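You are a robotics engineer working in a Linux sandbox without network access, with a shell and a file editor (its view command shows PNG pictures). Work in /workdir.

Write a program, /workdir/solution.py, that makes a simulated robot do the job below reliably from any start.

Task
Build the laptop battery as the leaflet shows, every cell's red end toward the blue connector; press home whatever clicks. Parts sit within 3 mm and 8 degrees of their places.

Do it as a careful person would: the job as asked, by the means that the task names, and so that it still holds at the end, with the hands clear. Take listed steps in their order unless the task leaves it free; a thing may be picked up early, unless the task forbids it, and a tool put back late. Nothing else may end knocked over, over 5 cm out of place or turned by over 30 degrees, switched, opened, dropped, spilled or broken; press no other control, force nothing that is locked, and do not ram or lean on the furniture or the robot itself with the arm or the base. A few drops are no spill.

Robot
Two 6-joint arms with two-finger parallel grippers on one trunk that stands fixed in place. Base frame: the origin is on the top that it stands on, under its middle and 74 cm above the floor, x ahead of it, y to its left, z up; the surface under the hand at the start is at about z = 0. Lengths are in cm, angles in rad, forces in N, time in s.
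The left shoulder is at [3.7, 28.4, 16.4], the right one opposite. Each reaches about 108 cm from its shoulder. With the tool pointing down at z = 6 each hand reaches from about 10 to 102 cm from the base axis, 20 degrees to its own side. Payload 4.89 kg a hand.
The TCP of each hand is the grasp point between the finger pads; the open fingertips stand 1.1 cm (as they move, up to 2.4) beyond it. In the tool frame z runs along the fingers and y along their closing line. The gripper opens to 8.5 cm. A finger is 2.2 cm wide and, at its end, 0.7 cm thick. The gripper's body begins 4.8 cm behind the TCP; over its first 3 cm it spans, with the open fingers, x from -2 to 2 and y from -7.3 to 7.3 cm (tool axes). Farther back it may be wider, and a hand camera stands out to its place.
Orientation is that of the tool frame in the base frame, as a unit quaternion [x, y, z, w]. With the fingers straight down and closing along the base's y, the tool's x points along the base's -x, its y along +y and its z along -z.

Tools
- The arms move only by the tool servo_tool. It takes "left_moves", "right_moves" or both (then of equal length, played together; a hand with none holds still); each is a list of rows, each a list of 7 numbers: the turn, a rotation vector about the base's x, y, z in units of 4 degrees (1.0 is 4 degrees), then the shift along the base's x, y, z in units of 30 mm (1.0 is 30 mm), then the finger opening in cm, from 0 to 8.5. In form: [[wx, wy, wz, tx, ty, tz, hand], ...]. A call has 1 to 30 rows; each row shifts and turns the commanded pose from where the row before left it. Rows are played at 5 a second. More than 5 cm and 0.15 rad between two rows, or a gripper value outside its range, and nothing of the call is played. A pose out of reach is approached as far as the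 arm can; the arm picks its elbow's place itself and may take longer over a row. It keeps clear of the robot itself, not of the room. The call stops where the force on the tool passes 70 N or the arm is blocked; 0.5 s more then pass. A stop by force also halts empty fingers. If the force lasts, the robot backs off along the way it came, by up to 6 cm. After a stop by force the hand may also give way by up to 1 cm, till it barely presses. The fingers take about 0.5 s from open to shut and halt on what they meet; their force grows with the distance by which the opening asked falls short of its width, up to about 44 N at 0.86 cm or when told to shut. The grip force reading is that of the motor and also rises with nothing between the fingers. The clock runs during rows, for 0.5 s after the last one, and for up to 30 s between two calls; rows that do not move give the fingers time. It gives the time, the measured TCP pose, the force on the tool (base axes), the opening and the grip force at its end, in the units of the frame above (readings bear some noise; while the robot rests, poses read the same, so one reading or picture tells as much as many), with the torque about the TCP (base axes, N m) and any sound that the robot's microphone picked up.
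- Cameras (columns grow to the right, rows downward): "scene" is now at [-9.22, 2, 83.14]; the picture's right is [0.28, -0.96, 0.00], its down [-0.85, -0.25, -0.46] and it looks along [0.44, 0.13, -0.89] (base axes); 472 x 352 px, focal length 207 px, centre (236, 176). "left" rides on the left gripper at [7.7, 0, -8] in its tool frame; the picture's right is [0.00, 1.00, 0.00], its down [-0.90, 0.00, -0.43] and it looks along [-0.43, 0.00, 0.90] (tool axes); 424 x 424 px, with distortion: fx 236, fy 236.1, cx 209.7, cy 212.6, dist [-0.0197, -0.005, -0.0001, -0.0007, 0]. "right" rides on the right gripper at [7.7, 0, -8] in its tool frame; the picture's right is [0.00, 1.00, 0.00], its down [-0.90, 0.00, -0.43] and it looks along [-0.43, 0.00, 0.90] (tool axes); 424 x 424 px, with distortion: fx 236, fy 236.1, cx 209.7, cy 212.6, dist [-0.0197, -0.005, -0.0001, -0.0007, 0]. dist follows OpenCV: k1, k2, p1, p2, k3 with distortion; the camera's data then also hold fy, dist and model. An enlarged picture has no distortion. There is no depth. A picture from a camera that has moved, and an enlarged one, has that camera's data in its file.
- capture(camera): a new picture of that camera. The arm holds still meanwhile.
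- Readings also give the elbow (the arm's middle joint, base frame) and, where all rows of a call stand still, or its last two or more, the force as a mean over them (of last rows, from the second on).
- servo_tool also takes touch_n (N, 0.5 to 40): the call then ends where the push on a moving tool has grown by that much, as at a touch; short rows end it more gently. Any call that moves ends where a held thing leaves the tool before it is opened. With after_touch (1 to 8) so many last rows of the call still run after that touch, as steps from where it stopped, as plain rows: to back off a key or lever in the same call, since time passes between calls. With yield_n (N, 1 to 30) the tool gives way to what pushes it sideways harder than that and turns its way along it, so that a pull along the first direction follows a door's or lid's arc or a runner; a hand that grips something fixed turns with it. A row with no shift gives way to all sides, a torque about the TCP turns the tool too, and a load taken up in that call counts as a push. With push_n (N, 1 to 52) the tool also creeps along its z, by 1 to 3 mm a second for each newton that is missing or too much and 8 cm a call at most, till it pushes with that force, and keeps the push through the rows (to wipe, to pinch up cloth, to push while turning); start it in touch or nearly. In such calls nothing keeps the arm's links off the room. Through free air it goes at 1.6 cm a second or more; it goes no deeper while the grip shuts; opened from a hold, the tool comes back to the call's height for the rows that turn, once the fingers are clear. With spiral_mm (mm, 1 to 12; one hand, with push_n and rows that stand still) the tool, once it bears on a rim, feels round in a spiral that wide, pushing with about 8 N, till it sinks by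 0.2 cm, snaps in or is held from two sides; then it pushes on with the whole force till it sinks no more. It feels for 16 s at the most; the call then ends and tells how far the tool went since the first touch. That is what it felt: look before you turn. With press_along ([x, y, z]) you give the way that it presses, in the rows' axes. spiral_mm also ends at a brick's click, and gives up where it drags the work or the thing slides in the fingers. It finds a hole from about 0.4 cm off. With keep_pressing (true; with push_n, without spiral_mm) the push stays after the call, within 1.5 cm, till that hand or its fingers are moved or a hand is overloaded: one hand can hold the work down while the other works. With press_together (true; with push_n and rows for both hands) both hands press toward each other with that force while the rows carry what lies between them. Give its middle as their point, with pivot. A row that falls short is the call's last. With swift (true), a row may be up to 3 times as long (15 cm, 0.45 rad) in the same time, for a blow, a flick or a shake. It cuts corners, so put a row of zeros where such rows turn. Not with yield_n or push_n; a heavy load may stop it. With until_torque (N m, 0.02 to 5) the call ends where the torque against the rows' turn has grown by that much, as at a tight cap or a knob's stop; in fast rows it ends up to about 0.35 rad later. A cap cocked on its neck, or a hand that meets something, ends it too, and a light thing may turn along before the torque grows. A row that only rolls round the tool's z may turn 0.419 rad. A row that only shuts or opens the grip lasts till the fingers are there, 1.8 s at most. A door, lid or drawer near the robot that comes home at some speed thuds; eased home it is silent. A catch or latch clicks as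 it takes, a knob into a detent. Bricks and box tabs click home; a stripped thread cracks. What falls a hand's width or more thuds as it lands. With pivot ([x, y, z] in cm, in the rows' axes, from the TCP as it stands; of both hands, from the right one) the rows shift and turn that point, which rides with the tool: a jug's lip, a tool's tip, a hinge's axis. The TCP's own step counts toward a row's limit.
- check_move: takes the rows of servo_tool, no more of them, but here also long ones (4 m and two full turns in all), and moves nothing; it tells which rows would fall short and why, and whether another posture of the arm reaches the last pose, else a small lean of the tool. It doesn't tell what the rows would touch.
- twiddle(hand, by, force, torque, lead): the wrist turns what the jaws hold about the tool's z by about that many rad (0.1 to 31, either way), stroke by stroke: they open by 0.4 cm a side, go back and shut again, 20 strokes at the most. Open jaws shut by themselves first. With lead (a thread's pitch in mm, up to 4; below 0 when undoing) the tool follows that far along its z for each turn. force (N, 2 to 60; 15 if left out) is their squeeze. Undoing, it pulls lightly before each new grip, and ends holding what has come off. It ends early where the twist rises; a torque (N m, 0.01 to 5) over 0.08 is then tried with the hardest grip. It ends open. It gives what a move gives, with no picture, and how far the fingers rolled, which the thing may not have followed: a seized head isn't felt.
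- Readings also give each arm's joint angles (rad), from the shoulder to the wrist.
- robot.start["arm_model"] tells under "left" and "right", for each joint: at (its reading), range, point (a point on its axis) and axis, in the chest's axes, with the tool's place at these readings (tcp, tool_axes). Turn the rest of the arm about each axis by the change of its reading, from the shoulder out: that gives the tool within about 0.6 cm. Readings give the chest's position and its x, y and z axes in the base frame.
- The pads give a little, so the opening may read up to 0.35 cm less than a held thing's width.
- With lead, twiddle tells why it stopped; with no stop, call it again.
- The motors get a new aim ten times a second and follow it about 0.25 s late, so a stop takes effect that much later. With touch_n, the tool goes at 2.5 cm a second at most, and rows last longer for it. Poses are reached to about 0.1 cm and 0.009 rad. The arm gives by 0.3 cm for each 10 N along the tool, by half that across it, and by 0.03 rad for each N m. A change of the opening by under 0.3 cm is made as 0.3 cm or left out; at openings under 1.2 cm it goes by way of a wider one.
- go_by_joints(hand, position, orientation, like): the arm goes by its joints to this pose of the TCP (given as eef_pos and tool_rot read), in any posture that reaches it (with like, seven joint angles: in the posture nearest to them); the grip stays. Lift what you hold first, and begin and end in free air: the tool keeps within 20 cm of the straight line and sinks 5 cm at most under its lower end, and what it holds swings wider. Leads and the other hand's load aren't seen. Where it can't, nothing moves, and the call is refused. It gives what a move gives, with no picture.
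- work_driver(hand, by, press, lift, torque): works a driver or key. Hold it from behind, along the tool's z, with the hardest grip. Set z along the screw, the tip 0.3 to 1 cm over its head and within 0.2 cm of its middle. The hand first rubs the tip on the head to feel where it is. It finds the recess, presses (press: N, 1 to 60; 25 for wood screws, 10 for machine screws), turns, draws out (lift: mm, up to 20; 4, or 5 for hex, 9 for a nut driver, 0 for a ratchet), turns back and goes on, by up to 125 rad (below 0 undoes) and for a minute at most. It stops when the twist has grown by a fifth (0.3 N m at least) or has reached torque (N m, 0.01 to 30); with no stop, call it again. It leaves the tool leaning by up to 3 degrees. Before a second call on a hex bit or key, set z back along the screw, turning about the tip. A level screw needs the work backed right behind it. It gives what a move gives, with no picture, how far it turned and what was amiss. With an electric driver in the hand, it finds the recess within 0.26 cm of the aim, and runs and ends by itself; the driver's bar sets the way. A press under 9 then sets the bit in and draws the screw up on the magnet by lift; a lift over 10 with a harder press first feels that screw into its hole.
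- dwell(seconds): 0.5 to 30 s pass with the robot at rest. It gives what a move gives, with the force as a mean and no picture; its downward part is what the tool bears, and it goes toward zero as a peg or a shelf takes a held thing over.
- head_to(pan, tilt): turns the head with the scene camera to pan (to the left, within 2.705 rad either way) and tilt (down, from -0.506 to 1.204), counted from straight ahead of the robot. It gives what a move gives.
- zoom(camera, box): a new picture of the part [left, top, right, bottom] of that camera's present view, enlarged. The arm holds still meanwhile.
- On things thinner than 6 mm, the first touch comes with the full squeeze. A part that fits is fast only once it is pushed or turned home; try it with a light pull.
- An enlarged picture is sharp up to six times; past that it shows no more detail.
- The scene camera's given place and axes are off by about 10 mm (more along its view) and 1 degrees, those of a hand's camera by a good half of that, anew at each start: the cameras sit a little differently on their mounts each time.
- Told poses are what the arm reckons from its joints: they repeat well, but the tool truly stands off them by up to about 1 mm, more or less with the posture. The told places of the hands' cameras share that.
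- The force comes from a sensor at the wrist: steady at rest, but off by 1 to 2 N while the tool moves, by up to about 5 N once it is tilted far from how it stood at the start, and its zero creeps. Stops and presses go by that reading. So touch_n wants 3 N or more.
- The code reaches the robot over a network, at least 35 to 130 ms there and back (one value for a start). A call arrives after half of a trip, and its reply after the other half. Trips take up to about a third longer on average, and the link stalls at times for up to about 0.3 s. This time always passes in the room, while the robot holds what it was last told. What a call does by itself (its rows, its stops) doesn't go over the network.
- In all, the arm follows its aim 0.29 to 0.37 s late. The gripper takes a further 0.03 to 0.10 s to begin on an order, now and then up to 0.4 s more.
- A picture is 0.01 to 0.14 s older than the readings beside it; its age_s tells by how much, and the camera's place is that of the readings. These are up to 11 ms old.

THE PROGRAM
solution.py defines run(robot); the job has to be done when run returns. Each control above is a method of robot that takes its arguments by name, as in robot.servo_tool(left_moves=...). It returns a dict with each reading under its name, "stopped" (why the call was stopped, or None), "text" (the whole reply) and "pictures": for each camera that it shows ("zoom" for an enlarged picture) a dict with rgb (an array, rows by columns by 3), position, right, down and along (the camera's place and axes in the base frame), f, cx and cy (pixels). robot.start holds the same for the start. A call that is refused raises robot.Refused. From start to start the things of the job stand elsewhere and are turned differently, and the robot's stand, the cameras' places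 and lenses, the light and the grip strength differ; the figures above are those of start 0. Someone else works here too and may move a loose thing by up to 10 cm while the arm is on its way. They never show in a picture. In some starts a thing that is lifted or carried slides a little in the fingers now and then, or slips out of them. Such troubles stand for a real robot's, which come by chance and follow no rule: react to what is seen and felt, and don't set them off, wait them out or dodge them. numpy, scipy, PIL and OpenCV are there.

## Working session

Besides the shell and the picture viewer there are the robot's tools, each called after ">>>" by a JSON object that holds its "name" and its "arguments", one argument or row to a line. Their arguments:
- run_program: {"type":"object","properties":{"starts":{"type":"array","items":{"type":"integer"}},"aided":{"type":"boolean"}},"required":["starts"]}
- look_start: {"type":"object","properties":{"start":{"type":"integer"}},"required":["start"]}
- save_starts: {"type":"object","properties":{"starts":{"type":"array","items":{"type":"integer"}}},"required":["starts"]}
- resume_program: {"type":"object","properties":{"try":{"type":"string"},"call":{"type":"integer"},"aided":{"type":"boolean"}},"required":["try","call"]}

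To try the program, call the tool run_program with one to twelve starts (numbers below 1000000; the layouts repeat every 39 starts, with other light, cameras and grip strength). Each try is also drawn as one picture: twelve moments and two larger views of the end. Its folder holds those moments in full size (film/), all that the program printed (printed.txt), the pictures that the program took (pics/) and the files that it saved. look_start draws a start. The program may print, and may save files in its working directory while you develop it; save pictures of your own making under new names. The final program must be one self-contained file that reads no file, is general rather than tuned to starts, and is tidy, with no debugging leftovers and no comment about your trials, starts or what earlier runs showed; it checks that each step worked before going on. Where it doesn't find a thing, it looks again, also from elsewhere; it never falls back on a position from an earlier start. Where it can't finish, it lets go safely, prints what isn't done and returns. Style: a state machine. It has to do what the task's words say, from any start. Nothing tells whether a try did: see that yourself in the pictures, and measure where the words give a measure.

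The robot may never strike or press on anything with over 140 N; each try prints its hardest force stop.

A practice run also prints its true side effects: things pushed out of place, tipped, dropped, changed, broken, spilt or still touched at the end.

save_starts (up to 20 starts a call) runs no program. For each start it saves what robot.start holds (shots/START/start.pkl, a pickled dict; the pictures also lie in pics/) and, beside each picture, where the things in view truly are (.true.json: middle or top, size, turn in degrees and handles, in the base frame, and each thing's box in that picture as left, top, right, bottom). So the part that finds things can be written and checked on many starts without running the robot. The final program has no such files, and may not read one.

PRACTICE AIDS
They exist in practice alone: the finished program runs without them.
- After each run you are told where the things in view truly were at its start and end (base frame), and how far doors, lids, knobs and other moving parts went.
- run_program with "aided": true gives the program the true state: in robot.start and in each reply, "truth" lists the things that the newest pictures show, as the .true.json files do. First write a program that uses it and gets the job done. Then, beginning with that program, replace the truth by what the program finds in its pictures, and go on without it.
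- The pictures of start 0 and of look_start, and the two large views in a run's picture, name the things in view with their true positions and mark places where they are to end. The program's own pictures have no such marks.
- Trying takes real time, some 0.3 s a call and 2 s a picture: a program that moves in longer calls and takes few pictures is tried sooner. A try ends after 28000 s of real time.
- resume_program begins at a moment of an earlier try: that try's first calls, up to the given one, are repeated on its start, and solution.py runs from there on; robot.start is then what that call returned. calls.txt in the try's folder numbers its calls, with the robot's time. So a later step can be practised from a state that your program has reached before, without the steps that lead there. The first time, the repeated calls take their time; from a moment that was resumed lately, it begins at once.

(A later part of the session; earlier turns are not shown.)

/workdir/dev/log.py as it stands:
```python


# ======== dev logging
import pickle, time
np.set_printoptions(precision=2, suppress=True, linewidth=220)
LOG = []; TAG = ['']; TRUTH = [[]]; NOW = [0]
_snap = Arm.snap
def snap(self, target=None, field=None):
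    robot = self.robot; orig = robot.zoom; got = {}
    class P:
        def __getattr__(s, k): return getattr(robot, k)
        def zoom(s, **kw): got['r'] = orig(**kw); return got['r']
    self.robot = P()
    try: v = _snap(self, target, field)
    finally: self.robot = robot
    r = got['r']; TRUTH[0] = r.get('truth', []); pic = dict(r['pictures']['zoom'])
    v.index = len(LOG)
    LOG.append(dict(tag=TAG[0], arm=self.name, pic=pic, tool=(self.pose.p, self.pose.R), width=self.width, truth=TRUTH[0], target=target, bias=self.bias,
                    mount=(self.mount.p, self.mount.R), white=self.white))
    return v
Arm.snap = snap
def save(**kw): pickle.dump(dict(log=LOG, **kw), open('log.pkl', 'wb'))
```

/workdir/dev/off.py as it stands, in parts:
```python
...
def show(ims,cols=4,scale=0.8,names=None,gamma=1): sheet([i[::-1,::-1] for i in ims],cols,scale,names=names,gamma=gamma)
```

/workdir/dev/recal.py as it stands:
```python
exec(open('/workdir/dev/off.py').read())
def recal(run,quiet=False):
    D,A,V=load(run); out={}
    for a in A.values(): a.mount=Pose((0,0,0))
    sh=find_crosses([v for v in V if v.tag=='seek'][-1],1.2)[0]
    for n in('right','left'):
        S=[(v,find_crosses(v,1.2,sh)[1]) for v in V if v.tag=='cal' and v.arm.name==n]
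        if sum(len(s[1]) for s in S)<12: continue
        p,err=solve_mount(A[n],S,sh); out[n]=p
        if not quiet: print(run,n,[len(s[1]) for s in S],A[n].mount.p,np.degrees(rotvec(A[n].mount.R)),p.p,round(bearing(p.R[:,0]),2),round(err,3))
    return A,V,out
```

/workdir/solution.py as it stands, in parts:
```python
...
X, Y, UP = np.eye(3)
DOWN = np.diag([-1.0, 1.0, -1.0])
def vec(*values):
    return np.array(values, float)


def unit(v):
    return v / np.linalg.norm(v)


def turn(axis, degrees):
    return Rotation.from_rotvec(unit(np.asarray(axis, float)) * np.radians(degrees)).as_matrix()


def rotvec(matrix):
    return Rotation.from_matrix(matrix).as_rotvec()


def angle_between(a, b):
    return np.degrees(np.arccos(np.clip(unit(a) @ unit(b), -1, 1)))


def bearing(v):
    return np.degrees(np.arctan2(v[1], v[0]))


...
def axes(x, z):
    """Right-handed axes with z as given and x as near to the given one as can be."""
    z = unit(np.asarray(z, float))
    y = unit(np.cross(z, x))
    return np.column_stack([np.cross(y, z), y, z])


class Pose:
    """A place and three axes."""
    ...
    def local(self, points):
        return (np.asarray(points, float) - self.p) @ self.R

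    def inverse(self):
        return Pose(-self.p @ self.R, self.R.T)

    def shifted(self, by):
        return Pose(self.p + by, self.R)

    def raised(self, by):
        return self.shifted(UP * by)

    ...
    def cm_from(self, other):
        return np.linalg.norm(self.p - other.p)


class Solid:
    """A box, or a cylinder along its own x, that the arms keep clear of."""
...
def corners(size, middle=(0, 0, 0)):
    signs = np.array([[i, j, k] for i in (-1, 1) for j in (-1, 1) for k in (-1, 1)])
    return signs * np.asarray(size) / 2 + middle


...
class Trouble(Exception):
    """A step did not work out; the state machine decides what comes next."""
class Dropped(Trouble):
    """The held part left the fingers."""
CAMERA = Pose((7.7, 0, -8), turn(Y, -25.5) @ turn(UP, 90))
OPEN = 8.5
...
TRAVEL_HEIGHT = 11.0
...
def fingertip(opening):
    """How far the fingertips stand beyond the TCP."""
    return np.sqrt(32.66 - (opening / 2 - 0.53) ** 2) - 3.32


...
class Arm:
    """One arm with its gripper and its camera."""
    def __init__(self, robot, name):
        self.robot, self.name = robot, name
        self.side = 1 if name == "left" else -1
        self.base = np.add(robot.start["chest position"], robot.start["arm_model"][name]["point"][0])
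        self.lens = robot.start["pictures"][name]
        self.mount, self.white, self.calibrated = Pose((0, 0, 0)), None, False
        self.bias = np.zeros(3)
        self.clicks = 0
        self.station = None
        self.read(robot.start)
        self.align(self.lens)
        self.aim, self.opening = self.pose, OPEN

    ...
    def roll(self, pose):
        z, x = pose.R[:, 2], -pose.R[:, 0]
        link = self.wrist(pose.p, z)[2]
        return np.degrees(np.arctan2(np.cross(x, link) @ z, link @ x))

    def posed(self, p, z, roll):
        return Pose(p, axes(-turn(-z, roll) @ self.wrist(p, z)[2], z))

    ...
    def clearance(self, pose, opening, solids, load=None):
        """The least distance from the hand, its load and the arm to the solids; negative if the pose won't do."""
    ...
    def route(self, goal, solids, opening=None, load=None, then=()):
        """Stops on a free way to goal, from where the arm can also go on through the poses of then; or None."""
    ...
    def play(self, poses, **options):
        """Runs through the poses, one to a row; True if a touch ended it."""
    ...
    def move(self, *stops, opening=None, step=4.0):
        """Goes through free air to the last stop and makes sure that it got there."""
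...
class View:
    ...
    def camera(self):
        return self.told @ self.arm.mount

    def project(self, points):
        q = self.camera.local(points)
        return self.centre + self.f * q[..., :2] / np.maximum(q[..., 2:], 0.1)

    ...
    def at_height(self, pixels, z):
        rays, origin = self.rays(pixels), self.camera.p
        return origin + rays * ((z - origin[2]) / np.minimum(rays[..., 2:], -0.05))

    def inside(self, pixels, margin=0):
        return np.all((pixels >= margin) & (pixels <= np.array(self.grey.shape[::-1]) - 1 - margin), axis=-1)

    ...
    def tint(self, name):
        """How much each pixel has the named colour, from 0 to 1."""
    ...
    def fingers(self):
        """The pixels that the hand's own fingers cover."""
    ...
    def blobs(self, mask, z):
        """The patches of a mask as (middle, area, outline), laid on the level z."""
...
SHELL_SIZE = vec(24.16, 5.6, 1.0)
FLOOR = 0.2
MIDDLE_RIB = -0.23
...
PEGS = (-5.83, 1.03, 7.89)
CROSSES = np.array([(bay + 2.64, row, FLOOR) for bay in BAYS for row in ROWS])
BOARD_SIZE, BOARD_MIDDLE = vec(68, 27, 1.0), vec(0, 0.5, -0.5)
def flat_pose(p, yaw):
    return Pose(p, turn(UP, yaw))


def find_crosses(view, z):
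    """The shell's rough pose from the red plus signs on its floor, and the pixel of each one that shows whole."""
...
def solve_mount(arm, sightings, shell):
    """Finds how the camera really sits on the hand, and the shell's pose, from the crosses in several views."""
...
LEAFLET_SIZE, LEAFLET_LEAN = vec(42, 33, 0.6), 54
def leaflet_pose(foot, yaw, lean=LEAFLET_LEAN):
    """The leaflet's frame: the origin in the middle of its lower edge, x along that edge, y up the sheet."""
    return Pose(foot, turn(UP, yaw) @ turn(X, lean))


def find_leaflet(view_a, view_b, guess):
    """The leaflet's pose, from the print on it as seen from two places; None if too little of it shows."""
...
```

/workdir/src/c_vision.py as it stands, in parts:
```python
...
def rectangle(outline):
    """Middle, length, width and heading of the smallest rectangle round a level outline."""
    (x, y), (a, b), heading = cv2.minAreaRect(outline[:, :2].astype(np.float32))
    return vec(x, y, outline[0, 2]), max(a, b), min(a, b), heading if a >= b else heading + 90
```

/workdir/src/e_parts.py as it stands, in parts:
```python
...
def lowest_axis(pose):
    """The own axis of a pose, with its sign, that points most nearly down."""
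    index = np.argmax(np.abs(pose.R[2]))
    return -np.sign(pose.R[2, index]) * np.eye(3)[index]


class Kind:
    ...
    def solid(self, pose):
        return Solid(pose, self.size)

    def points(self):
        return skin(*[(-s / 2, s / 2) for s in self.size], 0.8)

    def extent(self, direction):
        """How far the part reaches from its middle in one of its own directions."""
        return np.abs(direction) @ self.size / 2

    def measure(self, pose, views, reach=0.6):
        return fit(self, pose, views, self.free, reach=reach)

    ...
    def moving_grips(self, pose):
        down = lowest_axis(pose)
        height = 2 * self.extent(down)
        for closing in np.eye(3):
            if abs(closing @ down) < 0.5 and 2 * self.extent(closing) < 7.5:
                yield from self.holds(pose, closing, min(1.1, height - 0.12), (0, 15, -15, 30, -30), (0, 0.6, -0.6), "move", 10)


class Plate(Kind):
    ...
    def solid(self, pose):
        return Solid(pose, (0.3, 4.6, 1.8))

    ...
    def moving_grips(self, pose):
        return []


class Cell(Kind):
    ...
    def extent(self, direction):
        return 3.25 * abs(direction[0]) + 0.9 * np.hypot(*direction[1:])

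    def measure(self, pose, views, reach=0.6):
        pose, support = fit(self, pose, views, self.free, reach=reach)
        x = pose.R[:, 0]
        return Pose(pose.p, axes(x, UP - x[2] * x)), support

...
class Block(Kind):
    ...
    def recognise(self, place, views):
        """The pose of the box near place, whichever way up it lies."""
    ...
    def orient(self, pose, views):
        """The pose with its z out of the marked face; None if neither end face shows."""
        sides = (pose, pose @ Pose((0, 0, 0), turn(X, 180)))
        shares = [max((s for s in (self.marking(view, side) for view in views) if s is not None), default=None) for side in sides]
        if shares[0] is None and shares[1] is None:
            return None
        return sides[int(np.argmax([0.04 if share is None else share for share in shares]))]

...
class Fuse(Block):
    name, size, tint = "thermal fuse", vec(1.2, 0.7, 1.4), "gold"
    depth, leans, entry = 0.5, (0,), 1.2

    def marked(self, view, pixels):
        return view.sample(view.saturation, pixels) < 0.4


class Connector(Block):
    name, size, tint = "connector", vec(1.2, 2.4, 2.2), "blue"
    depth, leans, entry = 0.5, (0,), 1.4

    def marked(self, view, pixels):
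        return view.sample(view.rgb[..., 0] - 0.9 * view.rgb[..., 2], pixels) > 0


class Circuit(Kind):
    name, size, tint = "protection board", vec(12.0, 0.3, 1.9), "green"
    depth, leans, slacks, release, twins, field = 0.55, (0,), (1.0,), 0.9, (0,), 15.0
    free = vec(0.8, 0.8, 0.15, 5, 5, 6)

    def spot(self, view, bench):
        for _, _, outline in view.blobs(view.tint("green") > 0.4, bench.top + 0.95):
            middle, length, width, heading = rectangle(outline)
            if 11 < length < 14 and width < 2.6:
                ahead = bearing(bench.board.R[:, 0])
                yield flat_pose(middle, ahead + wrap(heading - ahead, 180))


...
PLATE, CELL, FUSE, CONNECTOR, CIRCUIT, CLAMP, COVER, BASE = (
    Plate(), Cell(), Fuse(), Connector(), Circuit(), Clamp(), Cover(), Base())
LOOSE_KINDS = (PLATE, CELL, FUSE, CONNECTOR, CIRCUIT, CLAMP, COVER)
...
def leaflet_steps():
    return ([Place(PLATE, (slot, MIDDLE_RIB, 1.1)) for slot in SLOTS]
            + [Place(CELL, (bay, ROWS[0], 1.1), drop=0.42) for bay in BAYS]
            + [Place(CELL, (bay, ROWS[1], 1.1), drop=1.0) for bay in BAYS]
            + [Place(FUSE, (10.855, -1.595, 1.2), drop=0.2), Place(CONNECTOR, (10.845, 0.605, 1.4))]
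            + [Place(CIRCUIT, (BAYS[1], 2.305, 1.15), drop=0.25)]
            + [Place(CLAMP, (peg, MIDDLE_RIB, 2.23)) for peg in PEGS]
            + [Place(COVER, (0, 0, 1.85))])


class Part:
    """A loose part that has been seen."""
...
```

```bash
cd /workdir; python3 - <<'E'
s=open('src/e_parts.py').read()
s=s.replace('''    depth, leans, slacks, release, twins, field = 0.55, (0,), (1.0,), 0.9, (0,), 15.0''','''    depth, leans, slacks, release, twins, field = 0.45, (0,), (1.0,), 0.36, (0,), 15.0''')
s=s.replace('1.15), drop=0.25)','1.15), drop=0.3)')
s=s.replace('''    depth, leans, entry = 0.5, (0,), 1.2''','''    depth, leans, entry, press = 0.5, (0,), 1.2, 30''').replace('''    depth, leans, entry = 0.5, (0,), 1.4''','''    depth, leans, entry, press = 0.5, (0,), 1.4, 30''')
open('src/e_parts.py','w').write(s)
E
cat > src/f_bench.py <<'E'


# ---------------------------------------------------------------- what is known of the bench

class Bench:
    """The job board with all that stands on it and round it."""

    # The holders that stand on the job board, as (middle, size) in the shell's frame.
    HOLDERS = ([((u, -6.5, 0.4), (1.3, 1.0, 0.8)) for u in (17.5, 21.3, 25.1, 28.9)]
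               + [((u, -8.0, 0.4), (0.9, 1.6, 0.8)) for u in (-3.6, 3.6)]
               + [((u, 1.7, 0.4), (1.0, 2.0, 0.8)) for u in (18.0, 23.2, 28.4)])
    # Flat stretches of the board where a part can be put down, in the same frame.
    CLEARINGS = ([(u, v) for u in (21, 25, 17.5, 29) for v in (8, 10.5)] + [(u, v) for u in (-19, -24, -29) for v in (9, 11)]
                 + [(u, -10.8) for u in (10, -10, 0, 20)] + [(u, 9.5) for u in (0, 7, -7)])

    def __init__(self, shell):
        self.board = self.shell = shell
        self.places = leaflet_steps()
        self.parts, self.clutter = [], []
        self.leaflet = leaflet_pose(shell((2, 15.5, -1)), bearing(shell.R[:, 0]))
        self.leaflet_width = 64

    @property
    def top(self):
        return self.board.p[2]

    def over_board(self, p):
        return np.all(np.abs(self.board.local(p) - BOARD_MIDDLE)[:2] < BOARD_SIZE[:2] / 2)

    def over_shell(self, p, margin=0.0):
        return np.all(np.abs(self.shell.local(p))[:2] < SHELL_SIZE[:2] / 2 + margin)

    def settle(self, view, point, height):
        """The spot along the line of sight to point that lies height over the board, or over the table."""
        pixel = view.project(point)
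        spot = view.at_height(pixel, self.top + height)
        return spot if self.over_board(spot) else view.at_height(pixel, self.top - BOARD_SIZE[2] + height)

    def leaflet_solids(self):
        sheet = vec(self.leaflet_width, LEAFLET_SIZE[1], 3)
        stand = flat_pose(self.leaflet.p, bearing(self.leaflet.R[:, 0]))
        return [Solid(self.leaflet @ Pose((0, sheet[1] / 2, -1.5)), sheet),
                Solid(stand @ Pose((0, 10.5, 0)), (self.leaflet_width, 20, 1))]

    def hidden(self, eye, point):
        """Whether the leaflet stands between an eye and a point."""
        return self.leaflet_solids()[0].distance(np.linspace(eye, point, 60)).min() < 0

    def solids(self, without=None, shell=True, loose=True):
        solids = [Solid(self.board @ Pose((0, 0, -6)), (300, 300, 10)), Solid(self.board @ Pose(BOARD_MIDDLE), BOARD_SIZE)]
        solids += self.leaflet_solids() + self.clutter
        solids += [Solid(self.board @ Pose(middle), size) for middle, size in self.HOLDERS]
        if shell:
            solids.append(Solid(self.shell.raised(0.6), (SHELL_SIZE[0], SHELL_SIZE[1], 1.2)))
            solids.append(Solid(self.board.raised(0.25), (SHELL_SIZE[0] + 1.8, SHELL_SIZE[1] + 1.8, 0.5)))
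            solids += [Solid(self.shell @ Pose((peg, MIDDLE_RIB, 1.2)), (0.6, 0.4, 2.5)) for peg in PEGS]
            solids += [place.kind.solid(self.shell @ place.seat) for place in self.places if place.filled]
        if loose:
            solids += [part.kind.solid(part.pose) for part in self.parts if part is not without]
        return solids

    def accounted_for(self, kind, pose):
        """Whether something seen at pose is a thing that is known already."""
        for place in self.places:
            if place.filled and (place.kind is kind or kind is CELL and place.kind is CIRCUIT):
                if place.kind.solid(self.shell @ place.seat).distance(pose.p)[0] < 0.3:
                    return True
        if kind is FUSE and any(part.kind in (PLATE, CONNECTOR) and part.kind.solid(part.pose).distance(pose.p)[0] < 0.6 for part in self.parts):
            return True
        return (any(part.kind is kind and part.pose.cm_from(pose) < 1.4 for part in self.parts)
                or any(solid.distance(pose.p)[0] < -0.5 for solid in self.clutter))

    def take_in(self, view):
        """Adds the loose parts and the cloth that a picture shows."""
        for _, area, outline in view.blobs(view.tint("orange") > 0.5, self.top + 1):
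            middle, length, width, heading = rectangle(outline)
            if area > 25 and width > 3:
                self.clutter.append(Solid(flat_pose(middle, heading), (length + 1, width + 1, 9)))
        for kind in LOOSE_KINDS:
            if all(place.filled for place in self.places if place.kind is kind):
                continue
            for pose in kind.spot(view, self):
                if self.hidden(view.camera.p, pose.p) or not view.inside(view.project(pose.p), 8):
                    continue
                if kind in (CELL, COVER, CIRCUIT):
                    pose, support = kind.measure(pose, [view], 0.9)
                    if support < 0.35:
                        continue
                if not self.accounted_for(kind, pose):
                    self.parts.append(Part(kind, pose))
E
cat > src/g_task.py <<'E'


# ---------------------------------------------------------------- the job

def viewpoint(target, distance, zenith, azimuth, off):
    """The hand whose camera sees target from that way, off degrees from the line of the fingers."""
    rotation = turn(UP, azimuth + 180) @ turn(Y, off - zenith) @ DOWN
    sight = rotation @ vec(-np.sin(np.radians(off)), 0, np.cos(np.radians(off)))
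    return Pose(target - distance * sight - rotation @ CAMERA.p, rotation)


class Assembly:
    """The state machine.  Each state is a method that returns the name of the next state."""

    TRIES = 12
    HOVER = 3.5
    NUDGES = ((0, 0), (0, 1), (0, -1), (1, 0), (-1, 0), (0, 2), (0, -2), (1, 1), (-1, -1), (1, -1), (-1, 1))

    def __init__(self, robot):
        self.left, self.right = Arm(robot, "left"), Arm(robot, "right")
        self.bases = [Solid(Pose(arm.base * (1, 1, 0), turn(Y, 90)), (44, 16, 16), cylinder=True) for arm in (self.left, self.right)]
        self.bench = None
        self.arm = self.place = self.part = self.grip = self.held = None
        self.views = []
        self.sighted_by = None
        self.setbacks = 0

    def run(self):
        state = "survey"
        while state != "end":
            try:
                state = getattr(self, state)()
            except Trouble as trouble:
                print("%s: %s" % (state, trouble))
                self.setbacks += 1
                if state == "leave":
                    break
                state = "recover" if self.setbacks < 60 else "leave"
        self.report()

    def report(self):
        missing = [str(place) for place in (self.bench.places if self.bench else leaflet_steps()) if not place.filled]
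        print("Not done: " + "; ".join(missing) if missing else "The battery is built.")

    # getting about

    def other(self, arm):
        return self.right if arm is self.left else self.left

    def post(self, arm, middle):
        """Where a hand waits, with a view of its half of the bench."""
        return Pose((36, middle + (27 if arm is self.left else -35), 42), turn(Y, 8) @ DOWN)

    def station(self, arm, name):
        if arm.station != name:
            goal = self.post(arm, self.bench.board.p[1]) if name == "post" else arm.posed(vec(25, 14 * arm.side, 62), -UP, 0)
            if name == "overhead":
                self.station(arm, "post")
            self.go(arm, goal, opening=OPEN)
            arm.station = name

    def make_way(self, arm, target):
        """Puts the other arm where it leaves room for this one to work at target."""
        other = self.other(arm)
        crossing = other.side * (target[1] - self.bench.board.p[1]) > 14
        if (other.station == "overhead") != crossing and arm.station is None or arm.station == "overhead":
            self.station(arm, "post")
        self.station(other, "overhead" if crossing else "post")

    def load(self):
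        return None if self.held is None else self.held(self.part.kind.points())

    def go(self, arm, goal, opening=None):
        stops = arm.route(goal, self.bench.solids(), opening, self.load() if arm is self.arm else None)
        if stops is None:
            raise Trouble("no free way for the %s arm" % arm.name)
        arm.move(*stops, opening=opening)

    def look(self, arm, target, distance=19, zenith=6, azimuth=180, leeway=180):
        """Brings the camera to where it sees target from about that way; False if it can't get there."""
        options = [(abs(swing) / 45 + (far - 1) * 5 + abs(off - zenith) / 10 + abs(steeper) / 8,
                    viewpoint(target, distance * far, zenith + steeper, azimuth + swing, off))
                   for far in (1, 1.4) for swing in range(-150, 181, 30) if abs(swing) <= leeway
                   for steeper in (0, 14) for off in (6, 22)]
        solids, asked = self.bench.solids(), 0
        for _, goal in sorted(options, key=lambda option: option[0]):
            if asked < 12 and arm.clearance(goal, arm.opening, solids + self.bases) > 1.2 and not self.bench.hidden(goal(CAMERA.p), target):
                asked += 1
                stops = arm.route(goal, solids)
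                if stops:
                    arm.move(*stops)
                    return True
        return False

    def sight_shell(self, arm, over=0.0):
        """Measures from above where the shell lies now; it can slide a little between its brackets."""
        bench = self.bench
        self.make_way(arm, bench.shell.p)
        if not self.look(arm, bench.shell((np.clip(over, -3, 3), 0, 1)), 22, 4, bearing(-bench.board.R[:, 1]), 30):
            raise Trouble("no view of the shell")
        views = [arm.snap(bench.shell((u, 0, 1)), 12) for u in (-8, 8)]
        start = Pose((*bench.shell.p[:2], arm.board_height), bench.shell.R)
        shell, support = fit(BASE, start, views, vec(0.3, 0.3, 0.001, 0.001, 0.001, 1), reach=0.45)
        if support < 0.3:
            raise Trouble("the shell is not where it was")
        bench.shell, self.sighted_by = shell, arm

    # states: getting to know the bench

    def survey(self):
        """Finds the lower shell by the red plus signs on its floor."""
        for middle in (10, -5, 25):
            for arm in (self.left, self.right):
                arm.move(arm.aim.raised(max(0, 38 - arm.aim.p[2])), self.post(arm, middle))
            for arm, view in [(arm, arm.snap()) for arm in (self.left, self.right)]:
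                dark = [m for m, area, _ in view.blobs(view.value < 0.4 * np.percentile(view.value, 85), 1.8) if 50 < area < 400 and 12 < m[0] < 58]
                for spot in sorted(dark, key=lambda m: m[0]):
                    shell = find_crosses(arm.snap(spot, 31), 1.0 + FLOOR)[0]
                    if shell is not None:
                        self.bench = Bench(shell)
                        return "calibrate"
        print("The lower shell is nowhere to be seen.")
        return "leave"

    def calibrate(self):
        """Finds how each camera sits on its hand, from the plus signs seen from five ways."""
        bench = self.bench
        near = bearing(-bench.shell.R[:, 1])
        for arm in (self.left, self.right):
            if arm.calibrated:
                continue
            self.make_way(arm, bench.shell.p)
            target, sightings = bench.shell(CROSSES.mean(axis=0) - X), []
            for swing, zenith, distance, off in ((90, 36, 24, 18), (90, -8, 21, 12), (0, 2, 30, 12), (-90, -8, 21, 12), (-90, 36, 24, 18)):
                goal, solids = viewpoint(target, distance, zenith, near + swing, off), bench.solids()
                stops = arm.clearance(goal, OPEN, solids) > 0.8 and arm.route(goal, solids)
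                if stops:
                    arm.move(*stops)
                    view = arm.snap(target, 22)
                    sightings.append((view, find_crosses(view, bench.top + FLOOR, bench.shell)[1]))
            if sum(len(crosses) >= 4 for _, crosses in sightings) < 4:
                raise Trouble("too few views of the plus signs")
            shell, error = solve_mount(arm, sightings, bench.shell)
            if error > 0.06:
                arm.mount = Pose((0, 0, 0))
                raise Trouble("the views of the plus signs disagree")
            bench.board = bench.shell = shell
            arm.board_height, arm.calibrated = shell.p[2], True
        return "take_stock"

    def take_stock(self):
        """Finds the leaflet, which the arms must not touch, and the loose parts."""
        bench, arm = self.bench, self.right
        self.make_way(arm, bench.shell.p)
        views = []
        for u in (-8, 7):
            self.go(arm, Pose(bench.board((u, 1, 27)), turn(UP, bearing(bench.board.R[:, 1])) @ turn(Y, -8) @ DOWN), OPEN)
            views.append(arm.snap())
        leaflet = find_leaflet(*views, leaflet_pose(bench.board((2, 17, -1)), bearing(bench.board.R[:, 0])))
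        if leaflet is not None:
            bench.leaflet, bench.leaflet_width = leaflet, LEAFLET_SIZE[0] + 1
        bench.take_in(arm.snap(bench.board((23, -3, 1)), 19))
        for arm in (self.right, self.left):
            self.station(arm, "post")
        for arm in (self.right, self.left):
            for u in (10, 37):
                bench.take_in(arm.snap(bench.board((-arm.side * u, 3, 0)), 44))
        return "choose"

    def search(self):
        """Looks over the bench, stretch by stretch, till a part of the wanted kind shows."""
        bench, kind = self.bench, self.place.kind
        stretches = [(u, v) for u in (0, 22, -22, 44, -44) for v in (-6, 14)]
        lost = bench.board.local(self.part.pose.p if self.part else bench.shell.p)[:2]
        stretches.sort(key=lambda s: np.linalg.norm(s - lost))
        for index, (u, v) in enumerate([lost] + stretches + stretches):
            target = bench.board((u, v, 0))
            arm = self.left if u < -13 else self.right
            self.make_way(arm, target)
            self.go(arm, arm.aim, OPEN)
            azimuth = 180 if index <= len(stretches) else 180 + 60 * arm.side
            if self.look(arm, target, 34, 8 if index <= len(stretches) else 25, azimuth):
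                bench.take_in(arm.snap(target, 30))
            if any(part.kind is kind for part in bench.parts):
                return "choose"
        print("No %s is to be found." % kind.name)
        return "leave"

    # states: one part

    def choose(self):
        """Takes the leaflet's next open place and a part for it."""
        bench = self.bench
        self.place = next((place for place in bench.places if not place.filled), None)
        if self.place is None:
            return "leave"
        self.place.tries += 1
        if self.place.tries > self.TRIES:
            print("The %s could not be put in." % self.place)
            return "leave"
        parts = [part for part in bench.parts if part.kind is self.place.kind]
        if not parts:
            return "search"
        self.part = min(parts, key=lambda part: (not bench.over_shell(part.pose.p), part.failures, part.pose.cm_from(bench.shell)))
        return "examine"

    def examine(self):
        """Measures the part from close by and chooses the hand and the grip."""
        bench, part = self.bench, self.part
        on_left = part.pose.p[1] - bench.board.p[1] > (-14 if part.kind is CELL else 14)
        for arm in (self.left, self.right) if on_left else (self.right, self.left):
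            self.arm = arm
            if np.linalg.norm((part.pose.p - arm.base)[:2]) > 92:
                continue
            if self.sighted_by is not arm:
                self.sight_shell(arm)
            self.make_way(arm, part.pose.p)
            if not self.look_closely():
                continue
            if part not in bench.parts:
                return "choose"
            if self.plan_grip():
                return "pick"
        part.failures += 1
        neighbours = [p for p in bench.parts if p is not part and p.kind is not PLATE and p.kind.solid(p.pose).distance(part.pose.p)[0] < 4]
        if part.failures > 1 and neighbours and part.kind is self.place.kind:
            self.part = min(neighbours, key=lambda p: (p.failures, p.pose.cm_from(part.pose)))
            return "examine"
        return "choose"

    def look_closely(self):
        """Updates the part and its neighbours, or strikes it off if it isn't there; False if there is no view."""
        arm, bench, part, kind = self.arm, self.bench, self.part, self.part.kind
        if not self.look(arm, part.pose.p, max(19, kind.field * 0.85)):
            return False
        self.views = [arm.snap(part.pose.p, kind.field + 2)]
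        if isinstance(kind, Block):
            pose, support = self.read_block()
        else:
            pose, support = kind.measure(part.pose, self.views, 0.9)
        if support < 0.45:
            print("The %s is not where it was." % kind.name)
            bench.parts.remove(part)
            bench.take_in(arm.snap(part.pose.p, 30))
            return True
        part.pose = pose
        for other in bench.parts:
            if other is not part and other.kind in (CELL, COVER) and other.kind.solid(other.pose).distance(pose.p)[0] < 4:
                moved, support = other.kind.measure(other.pose, self.views)
                if support > 0.5:
                    other.pose = moved
        return True

    def read_block(self):
        """The pose of the fuse or the connector, with its z out of the marked face."""
        arm, part, kind = self.arm, self.part, self.part.kind
        if not self.look(arm, part.pose.p, 19, 35):
            raise Trouble("no side view of the %s" % kind.name)
        self.views.append(arm.snap(part.pose.p, kind.field + 2))
        pose, support = kind.recognise(part.pose.p, self.views)
        if support < 0.45:
            return pose, support
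        for sign in sorted((1, -1), key=lambda s: s * pose.R[0, 2]):
            if kind.orient(pose, self.views) is None and self.look(arm, pose.p, 19, 38, bearing(sign * pose.R[:, 2]), 30):
                self.views.append(arm.snap(pose.p, kind.field))
                pose = kind.measure(pose, self.views, 0.3)[0]
        return kind.orient(pose, self.views) or pose, support

    def approach(self, tool):
        """The way out from a grip: up, within the plane of the pads."""
        closing = tool.R[:, 1]
        return unit(UP - closing[2] * closing)

    def seat_for(self, held):
        """Of the seat's poses that look alike, the one that the hand reaches best with the part held so; or None."""
        arm, solids = self.arm, self.bench.solids(self.part, shell=False)
        seats = [self.bench.shell @ self.place.seat @ flat_pose((0, 0, 0), twin) for twin in self.place.kind.twins]
        seats = [seat for seat in seats if arm.clearance((seat @ held.inverse()).raised(0.3), arm.opening, solids[:4]) > 0.2]
        return min(seats, key=lambda seat: abs(arm.roll(seat @ held.inverse())), default=None)

    def plan_grip(self):
        """Chooses the best grip that has room and is in reach; False if there is none."""
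        arm, part, kind = self.arm, self.part, self.part.kind
        solids = self.bench.solids(part) + self.bases
        ground, things = solids[:2], solids[2:]
        wanted = kind is self.place.kind
        grips = list(kind.grips(part.pose, self.place) if wanted else kind.moving_grips(part.pose))
        for grip in grips:
            grip.cost += abs(arm.roll(grip.tool)) / 120
        options = []
        for grip in sorted(grips, key=lambda g: g.cost):
            if len(options) > 16 or grip.purpose == "fit" and self.seat_for(grip.hand.inverse()) is None:
                continue
            if arm.clearance(grip.tool, grip.width, ground) < 0.05:
                continue
            for slack in kind.slacks:
                room = min(arm.clearance(grip.tool.shifted(self.approach(grip.tool) * rise), min(OPEN, grip.width + slack), things) for rise in (0, 1, self.HOVER))
                if room > 0.08:
                    grip.opening = min(OPEN, grip.width + slack)
                    options.append((grip.cost + 3 * max(0, 0.5 - room) + kind.slacks[0] - slack, grip))
                    break
        options.sort(key=lambda option: option[0])
        for _, grip in options[min(part.failures, len(options) // 2):]:
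            hover = grip.tool.shifted(self.approach(grip.tool) * self.HOVER)
            self.stops = arm.route(hover, self.bench.solids(), grip.opening, then=[grip.tool, grip.tool.raised(self.HOVER)])
            if self.stops:
                self.grip = grip
                return True
        return False

    def pick(self):
        """Looks once more from just above the part, takes it and lifts it."""
        arm, part, grip, kind = self.arm, self.part, self.grip, self.part.kind
        arm.move(*self.stops, opening=grip.opening)
        view = arm.snap(part.pose.p, kind.field)
        pose = kind.measure(part.pose, self.views + [view], 0.35)[0]
        latest, support = fit(kind, pose, [view], vec(0.3, 0.3, 0.01, 0.1, 0.1, 5), reach=0.3)
        if support < 0.3 or latest.cm_from(pose) > 0.2:
            print("The %s has moved." % kind.name)
            return "choose"
        grip.part_pose, part.pose = pose @ part.pose.inverse() @ grip.part_pose, pose
        way = self.approach(grip.tool)
        arm.move(grip.tool.shifted(way * 2.2), step=1.0)
        if arm.feel(grip.tool, 5, step=0.25, fast_for=1.0) and arm.pose.cm_from(grip.tool) > 0.2:
            part.failures += 1
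            raise Trouble("the fingers met something on the way to the %s" % kind.name)
        gripped_from = arm.pose
        width = arm.grip(0)
        if not max(0.06, grip.width - 0.35) < width < grip.width + 0.35:
            part.failures += 1
            raise Trouble("the fingers missed the %s" % kind.name)
        held = grip.hand.inverse()
        self.held = Pose(gripped_from.local(grip.part_pose.p) * (1, 0, 1), held.R)
        self.bench.parts.remove(part)
        if arm.feel(arm.aim.raised(1.2), 18, step=0.3):
            raise Trouble("the %s is caught" % kind.name)
        arm.move(arm.aim.raised(self.HOVER - 1.2), step=1.0)
        return "insert" if grip.purpose == "fit" else "set_aside"

    def check_hold(self):
        """Measures where the part sits in the fingers now."""
        arm, kind = self.arm, self.part.kind
        if arm.width < max(0.06, self.grip.width - 0.4):
            raise Dropped("the fingers are empty")
        expected = arm.pose @ self.held
        view = arm.snap(expected.p, kind.field)
        pose, support = fit(kind, expected, [view], vec(0.12, 0.03, 0.08, 0.5, 3, 0.5), arm.pose.R, 0.35)
        if support > 0.45 and kind is not PLATE:
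            self.held = arm.pose.inverse() @ pose
        return support

    def set_aside(self):
        """Puts the part down on a clear stretch of the board, rolled over if the grip is for that."""
        arm, bench, part, kind, grip = self.arm, self.bench, self.part, self.part.kind, self.grip
        down = lowest_axis(grip.part_pose) if grip.landing is None else grip.landing
        along = X if kind is CELL or abs(down[0]) < 0.1 and kind.size[0] > kind.size[1] else Y if abs(down[1]) < 0.1 else X
        resting = axes(along, -down).T
        solids = bench.solids() + self.bases
        options = []
        for u, v in Bench.CLEARINGS:
            for yaw in range(0, 360, 45):
                pose = bench.board @ Pose((u, v, kind.extent(down)), turn(UP, yaw) @ resting)
                tool, body = pose @ self.held.inverse(), pose(kind.points())
                if arm.side * (pose.p[1] - bench.board.p[1]) < -14 or not all(map(bench.over_board, pose(corners(kind.size + 1)))):
                    continue
                room = min(solid.distance(body).min() for solid in solids[2:])
                squareness = abs(pose.R[:, 0] @ bench.board.R[:, 1]) if kind is CELL else abs(pose.R @ along @ bench.board.R[:, 0])
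                cost = pose.cm_from(arm.pose) / 25 + abs(arm.roll(tool)) / 90 + 2 * squareness - min(room, 4)
                if room > 0.8:
                    options.append((cost, pose, tool))
        for _, pose, tool in sorted(options, key=lambda option: option[0])[:60]:
            if arm.clearance(tool, grip.opening, solids[2:]) > 0.6 and arm.clearance(tool.raised(0.3), grip.width, solids[:2]) > 0.1:
                stops = arm.route(tool.raised(self.HOVER), solids[:-2], grip.width, self.load(), then=[tool])
                if stops:
                    break
        else:
            raise Trouble("no room to put the %s down" % kind.name)
        arm.move(*stops)
        arm.feel(tool.raised(-0.4), 4, fast_for=self.HOVER - 0.7)
        arm.move(arm.aim.raised(0.08))
        part.pose = arm.pose @ self.held
        self.let_go(grip.opening, self.approach(arm.aim))
        return "examine" if kind is self.place.kind else "choose"

    def let_go(self, opening, way=UP):
        arm = self.arm
        arm.grip(opening)
        self.held = None
        self.bench.parts.append(self.part)
        arm.move(arm.aim.shifted(way * 1.0), step=0.35)
        arm.move(arm.aim.shifted(way * self.HOVER), step=1.5)

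    def insert(self):
        """Carries the part to its place and lowers it in by feel."""
        arm, bench, place, kind = self.arm, self.bench, self.place, self.place.kind
        seat = self.seat_for(self.held)
        self.go(arm, (seat @ self.held.inverse()).raised(kind.entry + 2))
        self.station(self.other(arm), "post") if False else None
        self.check_hold()
        self.sighted_by = None
        for du, dv in self.NUDGES:
            goal = (seat @ self.held.inverse()).shifted(bench.shell.R @ vec(du, dv, 0) * 0.12)
            arm.move(goal.raised(kind.entry + 0.5), step=0.7)
            touched = arm.feel(goal.raised(place.drop or -0.2), 4)
            gap = (arm.pose @ self.held).p[2] - seat.p[2]
            if gap < place.drop + 0.25:
                break
            arm.move(arm.aim.raised(0.6), step=0.7)
        else:
            raise Trouble("the %s does not go in" % kind.name)
        if touched:
            arm.play([arm.aim.raised(0.05)])
        self.part.pose = seat
        self.let_go(self.grip.width + kind.release)
        self.views = [arm.snap(seat.p, kind.field)]
        return "press" if kind.press else "check"

    def press(self):
        """Presses on the part with shut fingers till it clicks home."""
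        arm, place, kind = self.arm, self.place, self.place.kind
        top = self.part.pose @ Pose((0, 0, kind.size[2] / 2))
        for x in ((0, -8, 8) if kind is COVER else (0,)):
            tips = Pose(top((x, 0, 0)) + UP * fingertip(0), axes(arm.aim.R[:, 0], -UP))
            arm.move(tips.raised(2), opening=0)
            clicks = arm.clicks
            arm.feel(tips.raised(-1.6), kind.press, step=0.1, fast_for=1.3)
            arm.move(tips.raised(2), step=1.0)
        arm.move(arm.aim.raised(2), opening=4)
        self.views = [arm.snap(self.part.pose.p, kind.field)]
        return "check"

    def check(self):
        """Looks whether the part sits in its place."""
        arm, bench, place, part, kind = self.arm, self.bench, self.place, self.part, self.place.kind
        self.sight_shell(arm, place.seat.p[0])
        self.views.append(arm.snap(part.pose.p, kind.field))
        part.pose, support = kind.measure(part.pose, self.views, 0.4)
        place.filled = True
        bench.parts.remove(part)
        return "choose"

    # states: trouble and the end

    def recover(self):
        """Frees the hands, so that the job can be taken up again from what is seen."""
        for arm in (self.left, self.right):
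            arm.aim = arm.pose
            if arm.pose.p[2] < TRAVEL_HEIGHT:
                arm.grip(min(OPEN, max(arm.opening, arm.width + 0.6)))
                arm.move(arm.aim.raised(TRAVEL_HEIGHT - arm.pose.p[2]), step=1.0)
        if self.held is not None:
            self.part.pose = self.arm.pose @ self.held
            self.held = None
        self.sighted_by = None
        if self.bench is None:
            return "survey"
        return "choose" if self.bench.parts or self.place else "calibrate"

    def leave(self):
        """Takes both hands clear of the work."""
        if self.bench is not None:
            for arm in sorted((self.left, self.right), key=lambda arm: arm.station == "overhead"):
                self.station(arm, "post")
        return "end"


def run(robot):
    Assembly(robot).run()
E
sed -i '/if False else None/d' src/g_task.py
cat > dev/trace.py <<'E'
import traceback, copy, sys, os
ASM=[None]; CALLS=[0]; T0=time.time()
def _truth(kind,p):
    key={'cell':'green battery','upper shell':'upper battery','lower shell':'lower battery'}.get(kind.name,kind.name)
    T=[t for t in TRUTH[0] if key in t['name']]
    if not T: return ''
    t=min(T,key=lambda t:np.linalg.norm(np.array(t['centre'])-p)); return 'T%s y%s t%s'%(t['centre'],t.get('yaw'),t.get('tilt'))
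FITS=[]; DEPTH=[0]
_fit=fit
def fit(kind,start,views,spread,frame=np.eye(3),reach=0.5):
    pose,s=_fit(kind,start,views,spread,frame,reach)
    FITS.append(dict(state=TAG[0],kind=kind.name,start=(start.p,start.R),views=[v.index for v in views],spread=spread,frame=frame,reach=reach,pose=(pose.p,pose.R),support=s))
    if not DEPTH[0]:
        d=frame.T@(pose.p-start.p); w=np.degrees(frame.T@rotvec(pose.R@start.R.T))
        print('   fit#%d %s v%s sup %.2f p %s yaw %.1f tilt %.1f d %s w %s %s'%(len(FITS)-1,kind.name,[v.index for v in views],s,pose.p,bearing(pose.R[:,0]),angle_between(pose.R[:,2],UP),d,w.round(1),_truth(kind,pose.p)))
    return pose,s
def _quiet(cls,name,show):
    f=getattr(cls,name)
    def g(self,*a,**k):
        DEPTH[0]+=1
        try: r=f(self,*a,**k)
        finally: DEPTH[0]-=1
        show(self,r); return r
    setattr(cls,name,g)
_quiet(Block,'recognise',lambda s,r:print('   recognise %s sup %.2f p %s R2 %s %s'%(s.name,r[1],r[0].p,r[0].R[2],_truth(s,r[0].p))))
_quiet(Bench,'take_in',lambda s,r:None)
_feel=Arm.feel
def feel(self,goal,*a,**k):
    r=_feel(self,goal,*a,**k); print('   feel',a,'touch' if r else 'free','left',self.pose.p-goal.p,'dR',np.degrees(rotvec(self.pose.R@goal.R.T)).round(1),'F',self.force,'w',self.width); return r
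Arm.feel=feel
_read=Arm.read
def read(self,reply):
    _read(self,reply); NOW[0]=reply.get('t',0)
    for l in reply['text'].split('\n'):
        if not l.startswith(('t:','left','right','chest','head','stops so far')) and 'as much as was asked' not in l: print('   !!',l[:200])
Arm.read=read
_plan=Assembly.plan_grip
def plan_grip(self):
    r=_plan(self); g=self.grip
    print('   plan',self.arm.name,(g.purpose,round(g.cost,2),'open %.2f'%g.opening,'roll %d'%self.arm.roll(g.tool),g.tool.R[:,2]) if r else None); return r
Assembly.plan_grip=plan_grip
def _state(name):
    f=getattr(Assembly,name)
    def g(self):
        TAG[0]=name
        print('[%s] t=%.0f call=%d %s'%(name,NOW[0],CALLS[0],('%s %s'%(self.place.kind.name,self.place.seat.p[:2])) if self.place and name in('examine','insert') else ''),flush=True)
        if name=='choose': checkpoint(self)
        r=f(self)
        if name=='take_stock':
            print('   leaflet',self.bench.leaflet.p,self.bench.leaflet_width,'clutter',[c.pose.p for c in self.bench.clutter])
            print('   '+'; '.join('%s %s %d'%(p.kind.name,p.pose.p.round(1),bearing(p.pose.R[:,0])) for p in self.bench.parts))
        return r
    setattr(Assembly,name,g)
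for n in STATES: _state(n)
CHECK={}
def checkpoint(asm): pass
class Counted:
    def __init__(s,r): s._r=r
    def __getattr__(s,k):
        f=getattr(s._r,k)
        if k in('start','Refused'): return f
        def g(*a,**kw): CALLS[0]+=1; return f(*a,**kw)
        return g
def run(robot):
    import io
    out=open('trace.txt','w'); real=sys.stdout
    class Tee:
        def write(s,x): out.write(x); out.flush()
        def flush(s): pass
    sys.stdout=Tee()
    try:
        asm=ASM[0]=Assembly(Counted(robot)); asm.run()
    except BaseException: print(traceback.format_exc())
    sys.stdout=real; out.close()
    save(fits=FITS)
    L=open('trace.txt').read().split('\n')
    notes=[l[:110] for l in L if l and not l.startswith(('[','   ')) or '!!' in l and 'click' not in l]
    print('real %.0f s |'%(time.time()-T0),' | '.join(notes[-10:]))
E
cat > build.sh <<'E'
#!/bin/bash
cd /workdir
if [ "$1" = final ]; then cat src/*.py > solution.py; else
( cat src/*.py dev/log.py; echo "STATES='survey calibrate take_stock search choose examine pick set_aside insert press check recover leave'.split()+[s for s in ('straighten','inspect','put_back','rest') if hasattr(Assembly,s)]"; cat dev/trace.py; for f in "$@"; do cat $f; done ) > solution.py; fi
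python3 -c "import ast;ast.parse(open('/workdir/solution.py').read())" && (python3 -m pyflakes solution.py 2>/dev/null | head)
E
chmod +x build.sh; ./build.sh; cat > /tmp/t.py <<'E'
exec(open('/workdir/dev/recal.py').read())
for s in (0,4,12,17):
    A,V,sh=recal(f'016_start{s}',1); B=Bench(sh['right']); L=[v for v in V if v.tag=='leaflet']
    B.leaflet=find_leaflet(*L,leaflet_pose(B.board((2,17,-1)),bearing(B.board.R[:,0]))); B.leaflet_width=43
    for v in V:
        if v.tag=='wide': B.take_in(v)
    print(s,'; '.join('%s %s %d'%(p.kind.name,p.pose.p.round(1),bearing(p.pose.R[:,0])) for p in B.parts),[c.pose.p for c in B.clutter])
    for k in (FUSE,CONNECTOR):
        W=[v for v in V if k.name in v.tag]
        if len(W)==2:
            p,sup=k.recognise(W[0].target,W); o=k.orient(p,W); print('   ',k.name,p.p,p.R[2],round(sup,2),o and o.R[:,2],W[0].target)
E
time python3 /tmp/t.py
```

```text
0 cell [22.7 23.6  1.8] 91; cell [22.4 34.3  2.2] -60; cell [28.1 23.8  1.9] -89; cell [33.5 23.8  2. ] -89; cell [42.8 33.   1.8] 112; protection board [21.8  5.3  1.9] -89; upper shell [39.6  5.8  1.8] -89; cell [26.2 47.7  0.7] -157; connector [42.3 -8.4  1.6] 7; cell clamp [ 31.5 -22.8   2. ] -87; cell clamp [ 31.4 -17.6   2. ] -99; cell clamp [ 31.4 -12.4   2. ] -80; thermal fuse [ 42.3 -27.9   1.3] 56 [array([ 31.48, -46.77,   1.98])]
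    thermal fuse [ 42.34 -28.03   1.29] [-0.05  0.99  0.15] 0.85 None [ 42.3 -28.1   1.4]
    connector [42.48 -8.61  1.43] [-0.99 -0.15  0.06] 0.95 None [42.4 -8.7  1.6]
4 cell [20.9 31.7  1.6] -14; cell [46.4 31.6  1.9] 160; cell [42.4 26.8  2. ] -13; cell [47.7 42.   1.9] -176; connector [50.8 -5.3  0.6] 80; protection board [26.7 10.3  1.9] -90; upper shell [44.5 10.4  1.8] -90; cell [32.2 51.4  0.7] 27; thermal fuse [ 55.5 -13.8   0.3] 91; cell clamp [ 36.5 -18.    2. ] -85; cell clamp [ 36.4 -12.8   2. ] -99; cell clamp [36.4 -7.6  2. ] -81 [array([ 33.97, -46.55,   1.99])]
    thermal fuse [ 55.66 -14.03  -0.38] [-0.05  1.   -0.05] 0.54 None [ 55.5 -13.9   0.4]
    connector [50.76 -4.62  0.97] [-0.15 -0.05  0.99] 0.76 [ 0.16  0.03 -0.99] [50.5 -4.6  1.1]
12 cell [23.2 36.1  1.9] 63; cell [29.8 31.2  1.8] -88; cell [38.5 31.5  1.9] 108; cell [44.2 28.3  1.8] 96; connector [48.  -7.4  1.5] 124; protection board [26.6 10.3  1.8] -90; cell clamp [36.3 -7.8  1.9] -82; upper shell [45.9 10.5  1.7] 92; cell [20.2 47.5  0.6] 19; cell [47.9 42.3  0.7] -33; cell clamp [ 36.6 -18.1   1.9] -85; cell clamp [ 36.6 -12.9   1.9] -99; thermal fuse [ 41.7 -26.9   0.2] 89 [array([ 34.79, -43.24,   1.88])]
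    thermal fuse [ 41.62 -26.82   0.3 ] [-0.92  0.38 -0.08] 0.93 None [ 41.6 -26.7   0.4]
    connector [48.28 -7.08  1.37] [-1.   -0.09  0.  ] 0.96 [0.82 0.58 0.  ] [48.2 -7.   1.6]
17 cell [18.9 31.7  2. ] -89; cell [24.7 35.6  2.1] 70; cell [30.  26.2  2.1] -168; cell [40.7 26.2  1.7] 130; cell [43.2 31.9  0.8] -1; connector [44.7  6.6  0.5] 89; protection board [21.5  5.2  1.9] -90; cell [34.7 40.6  1.7] -115; thermal fuse [ 49.8 -23.7   0.3] 1; cell clamp [ 31.6 -17.8   1.9] -100; cell clamp [ 31.6 -23.    1.9] -87; cell clamp [ 31.7 -12.6   1.9] -82; upper shell [39.8  5.4  1.8] -90 [array([ 31.16, -46.94,   1.94])]
    thermal fuse [ 49.85 -23.53   0.29] [-0.07  0.49  0.87] 0.86 [-0.49 -0.11 -0.87] [ 49.7 -23.5   0.4]
    connector [44.9   7.1   1.02] [-0.82  0.   -0.58] 0.88 [ 0.82  0.01 -0.58] [44.8  7.1  1.1]
real	0m7.224s
user	0m6.458s
sys	0m0.813s
```

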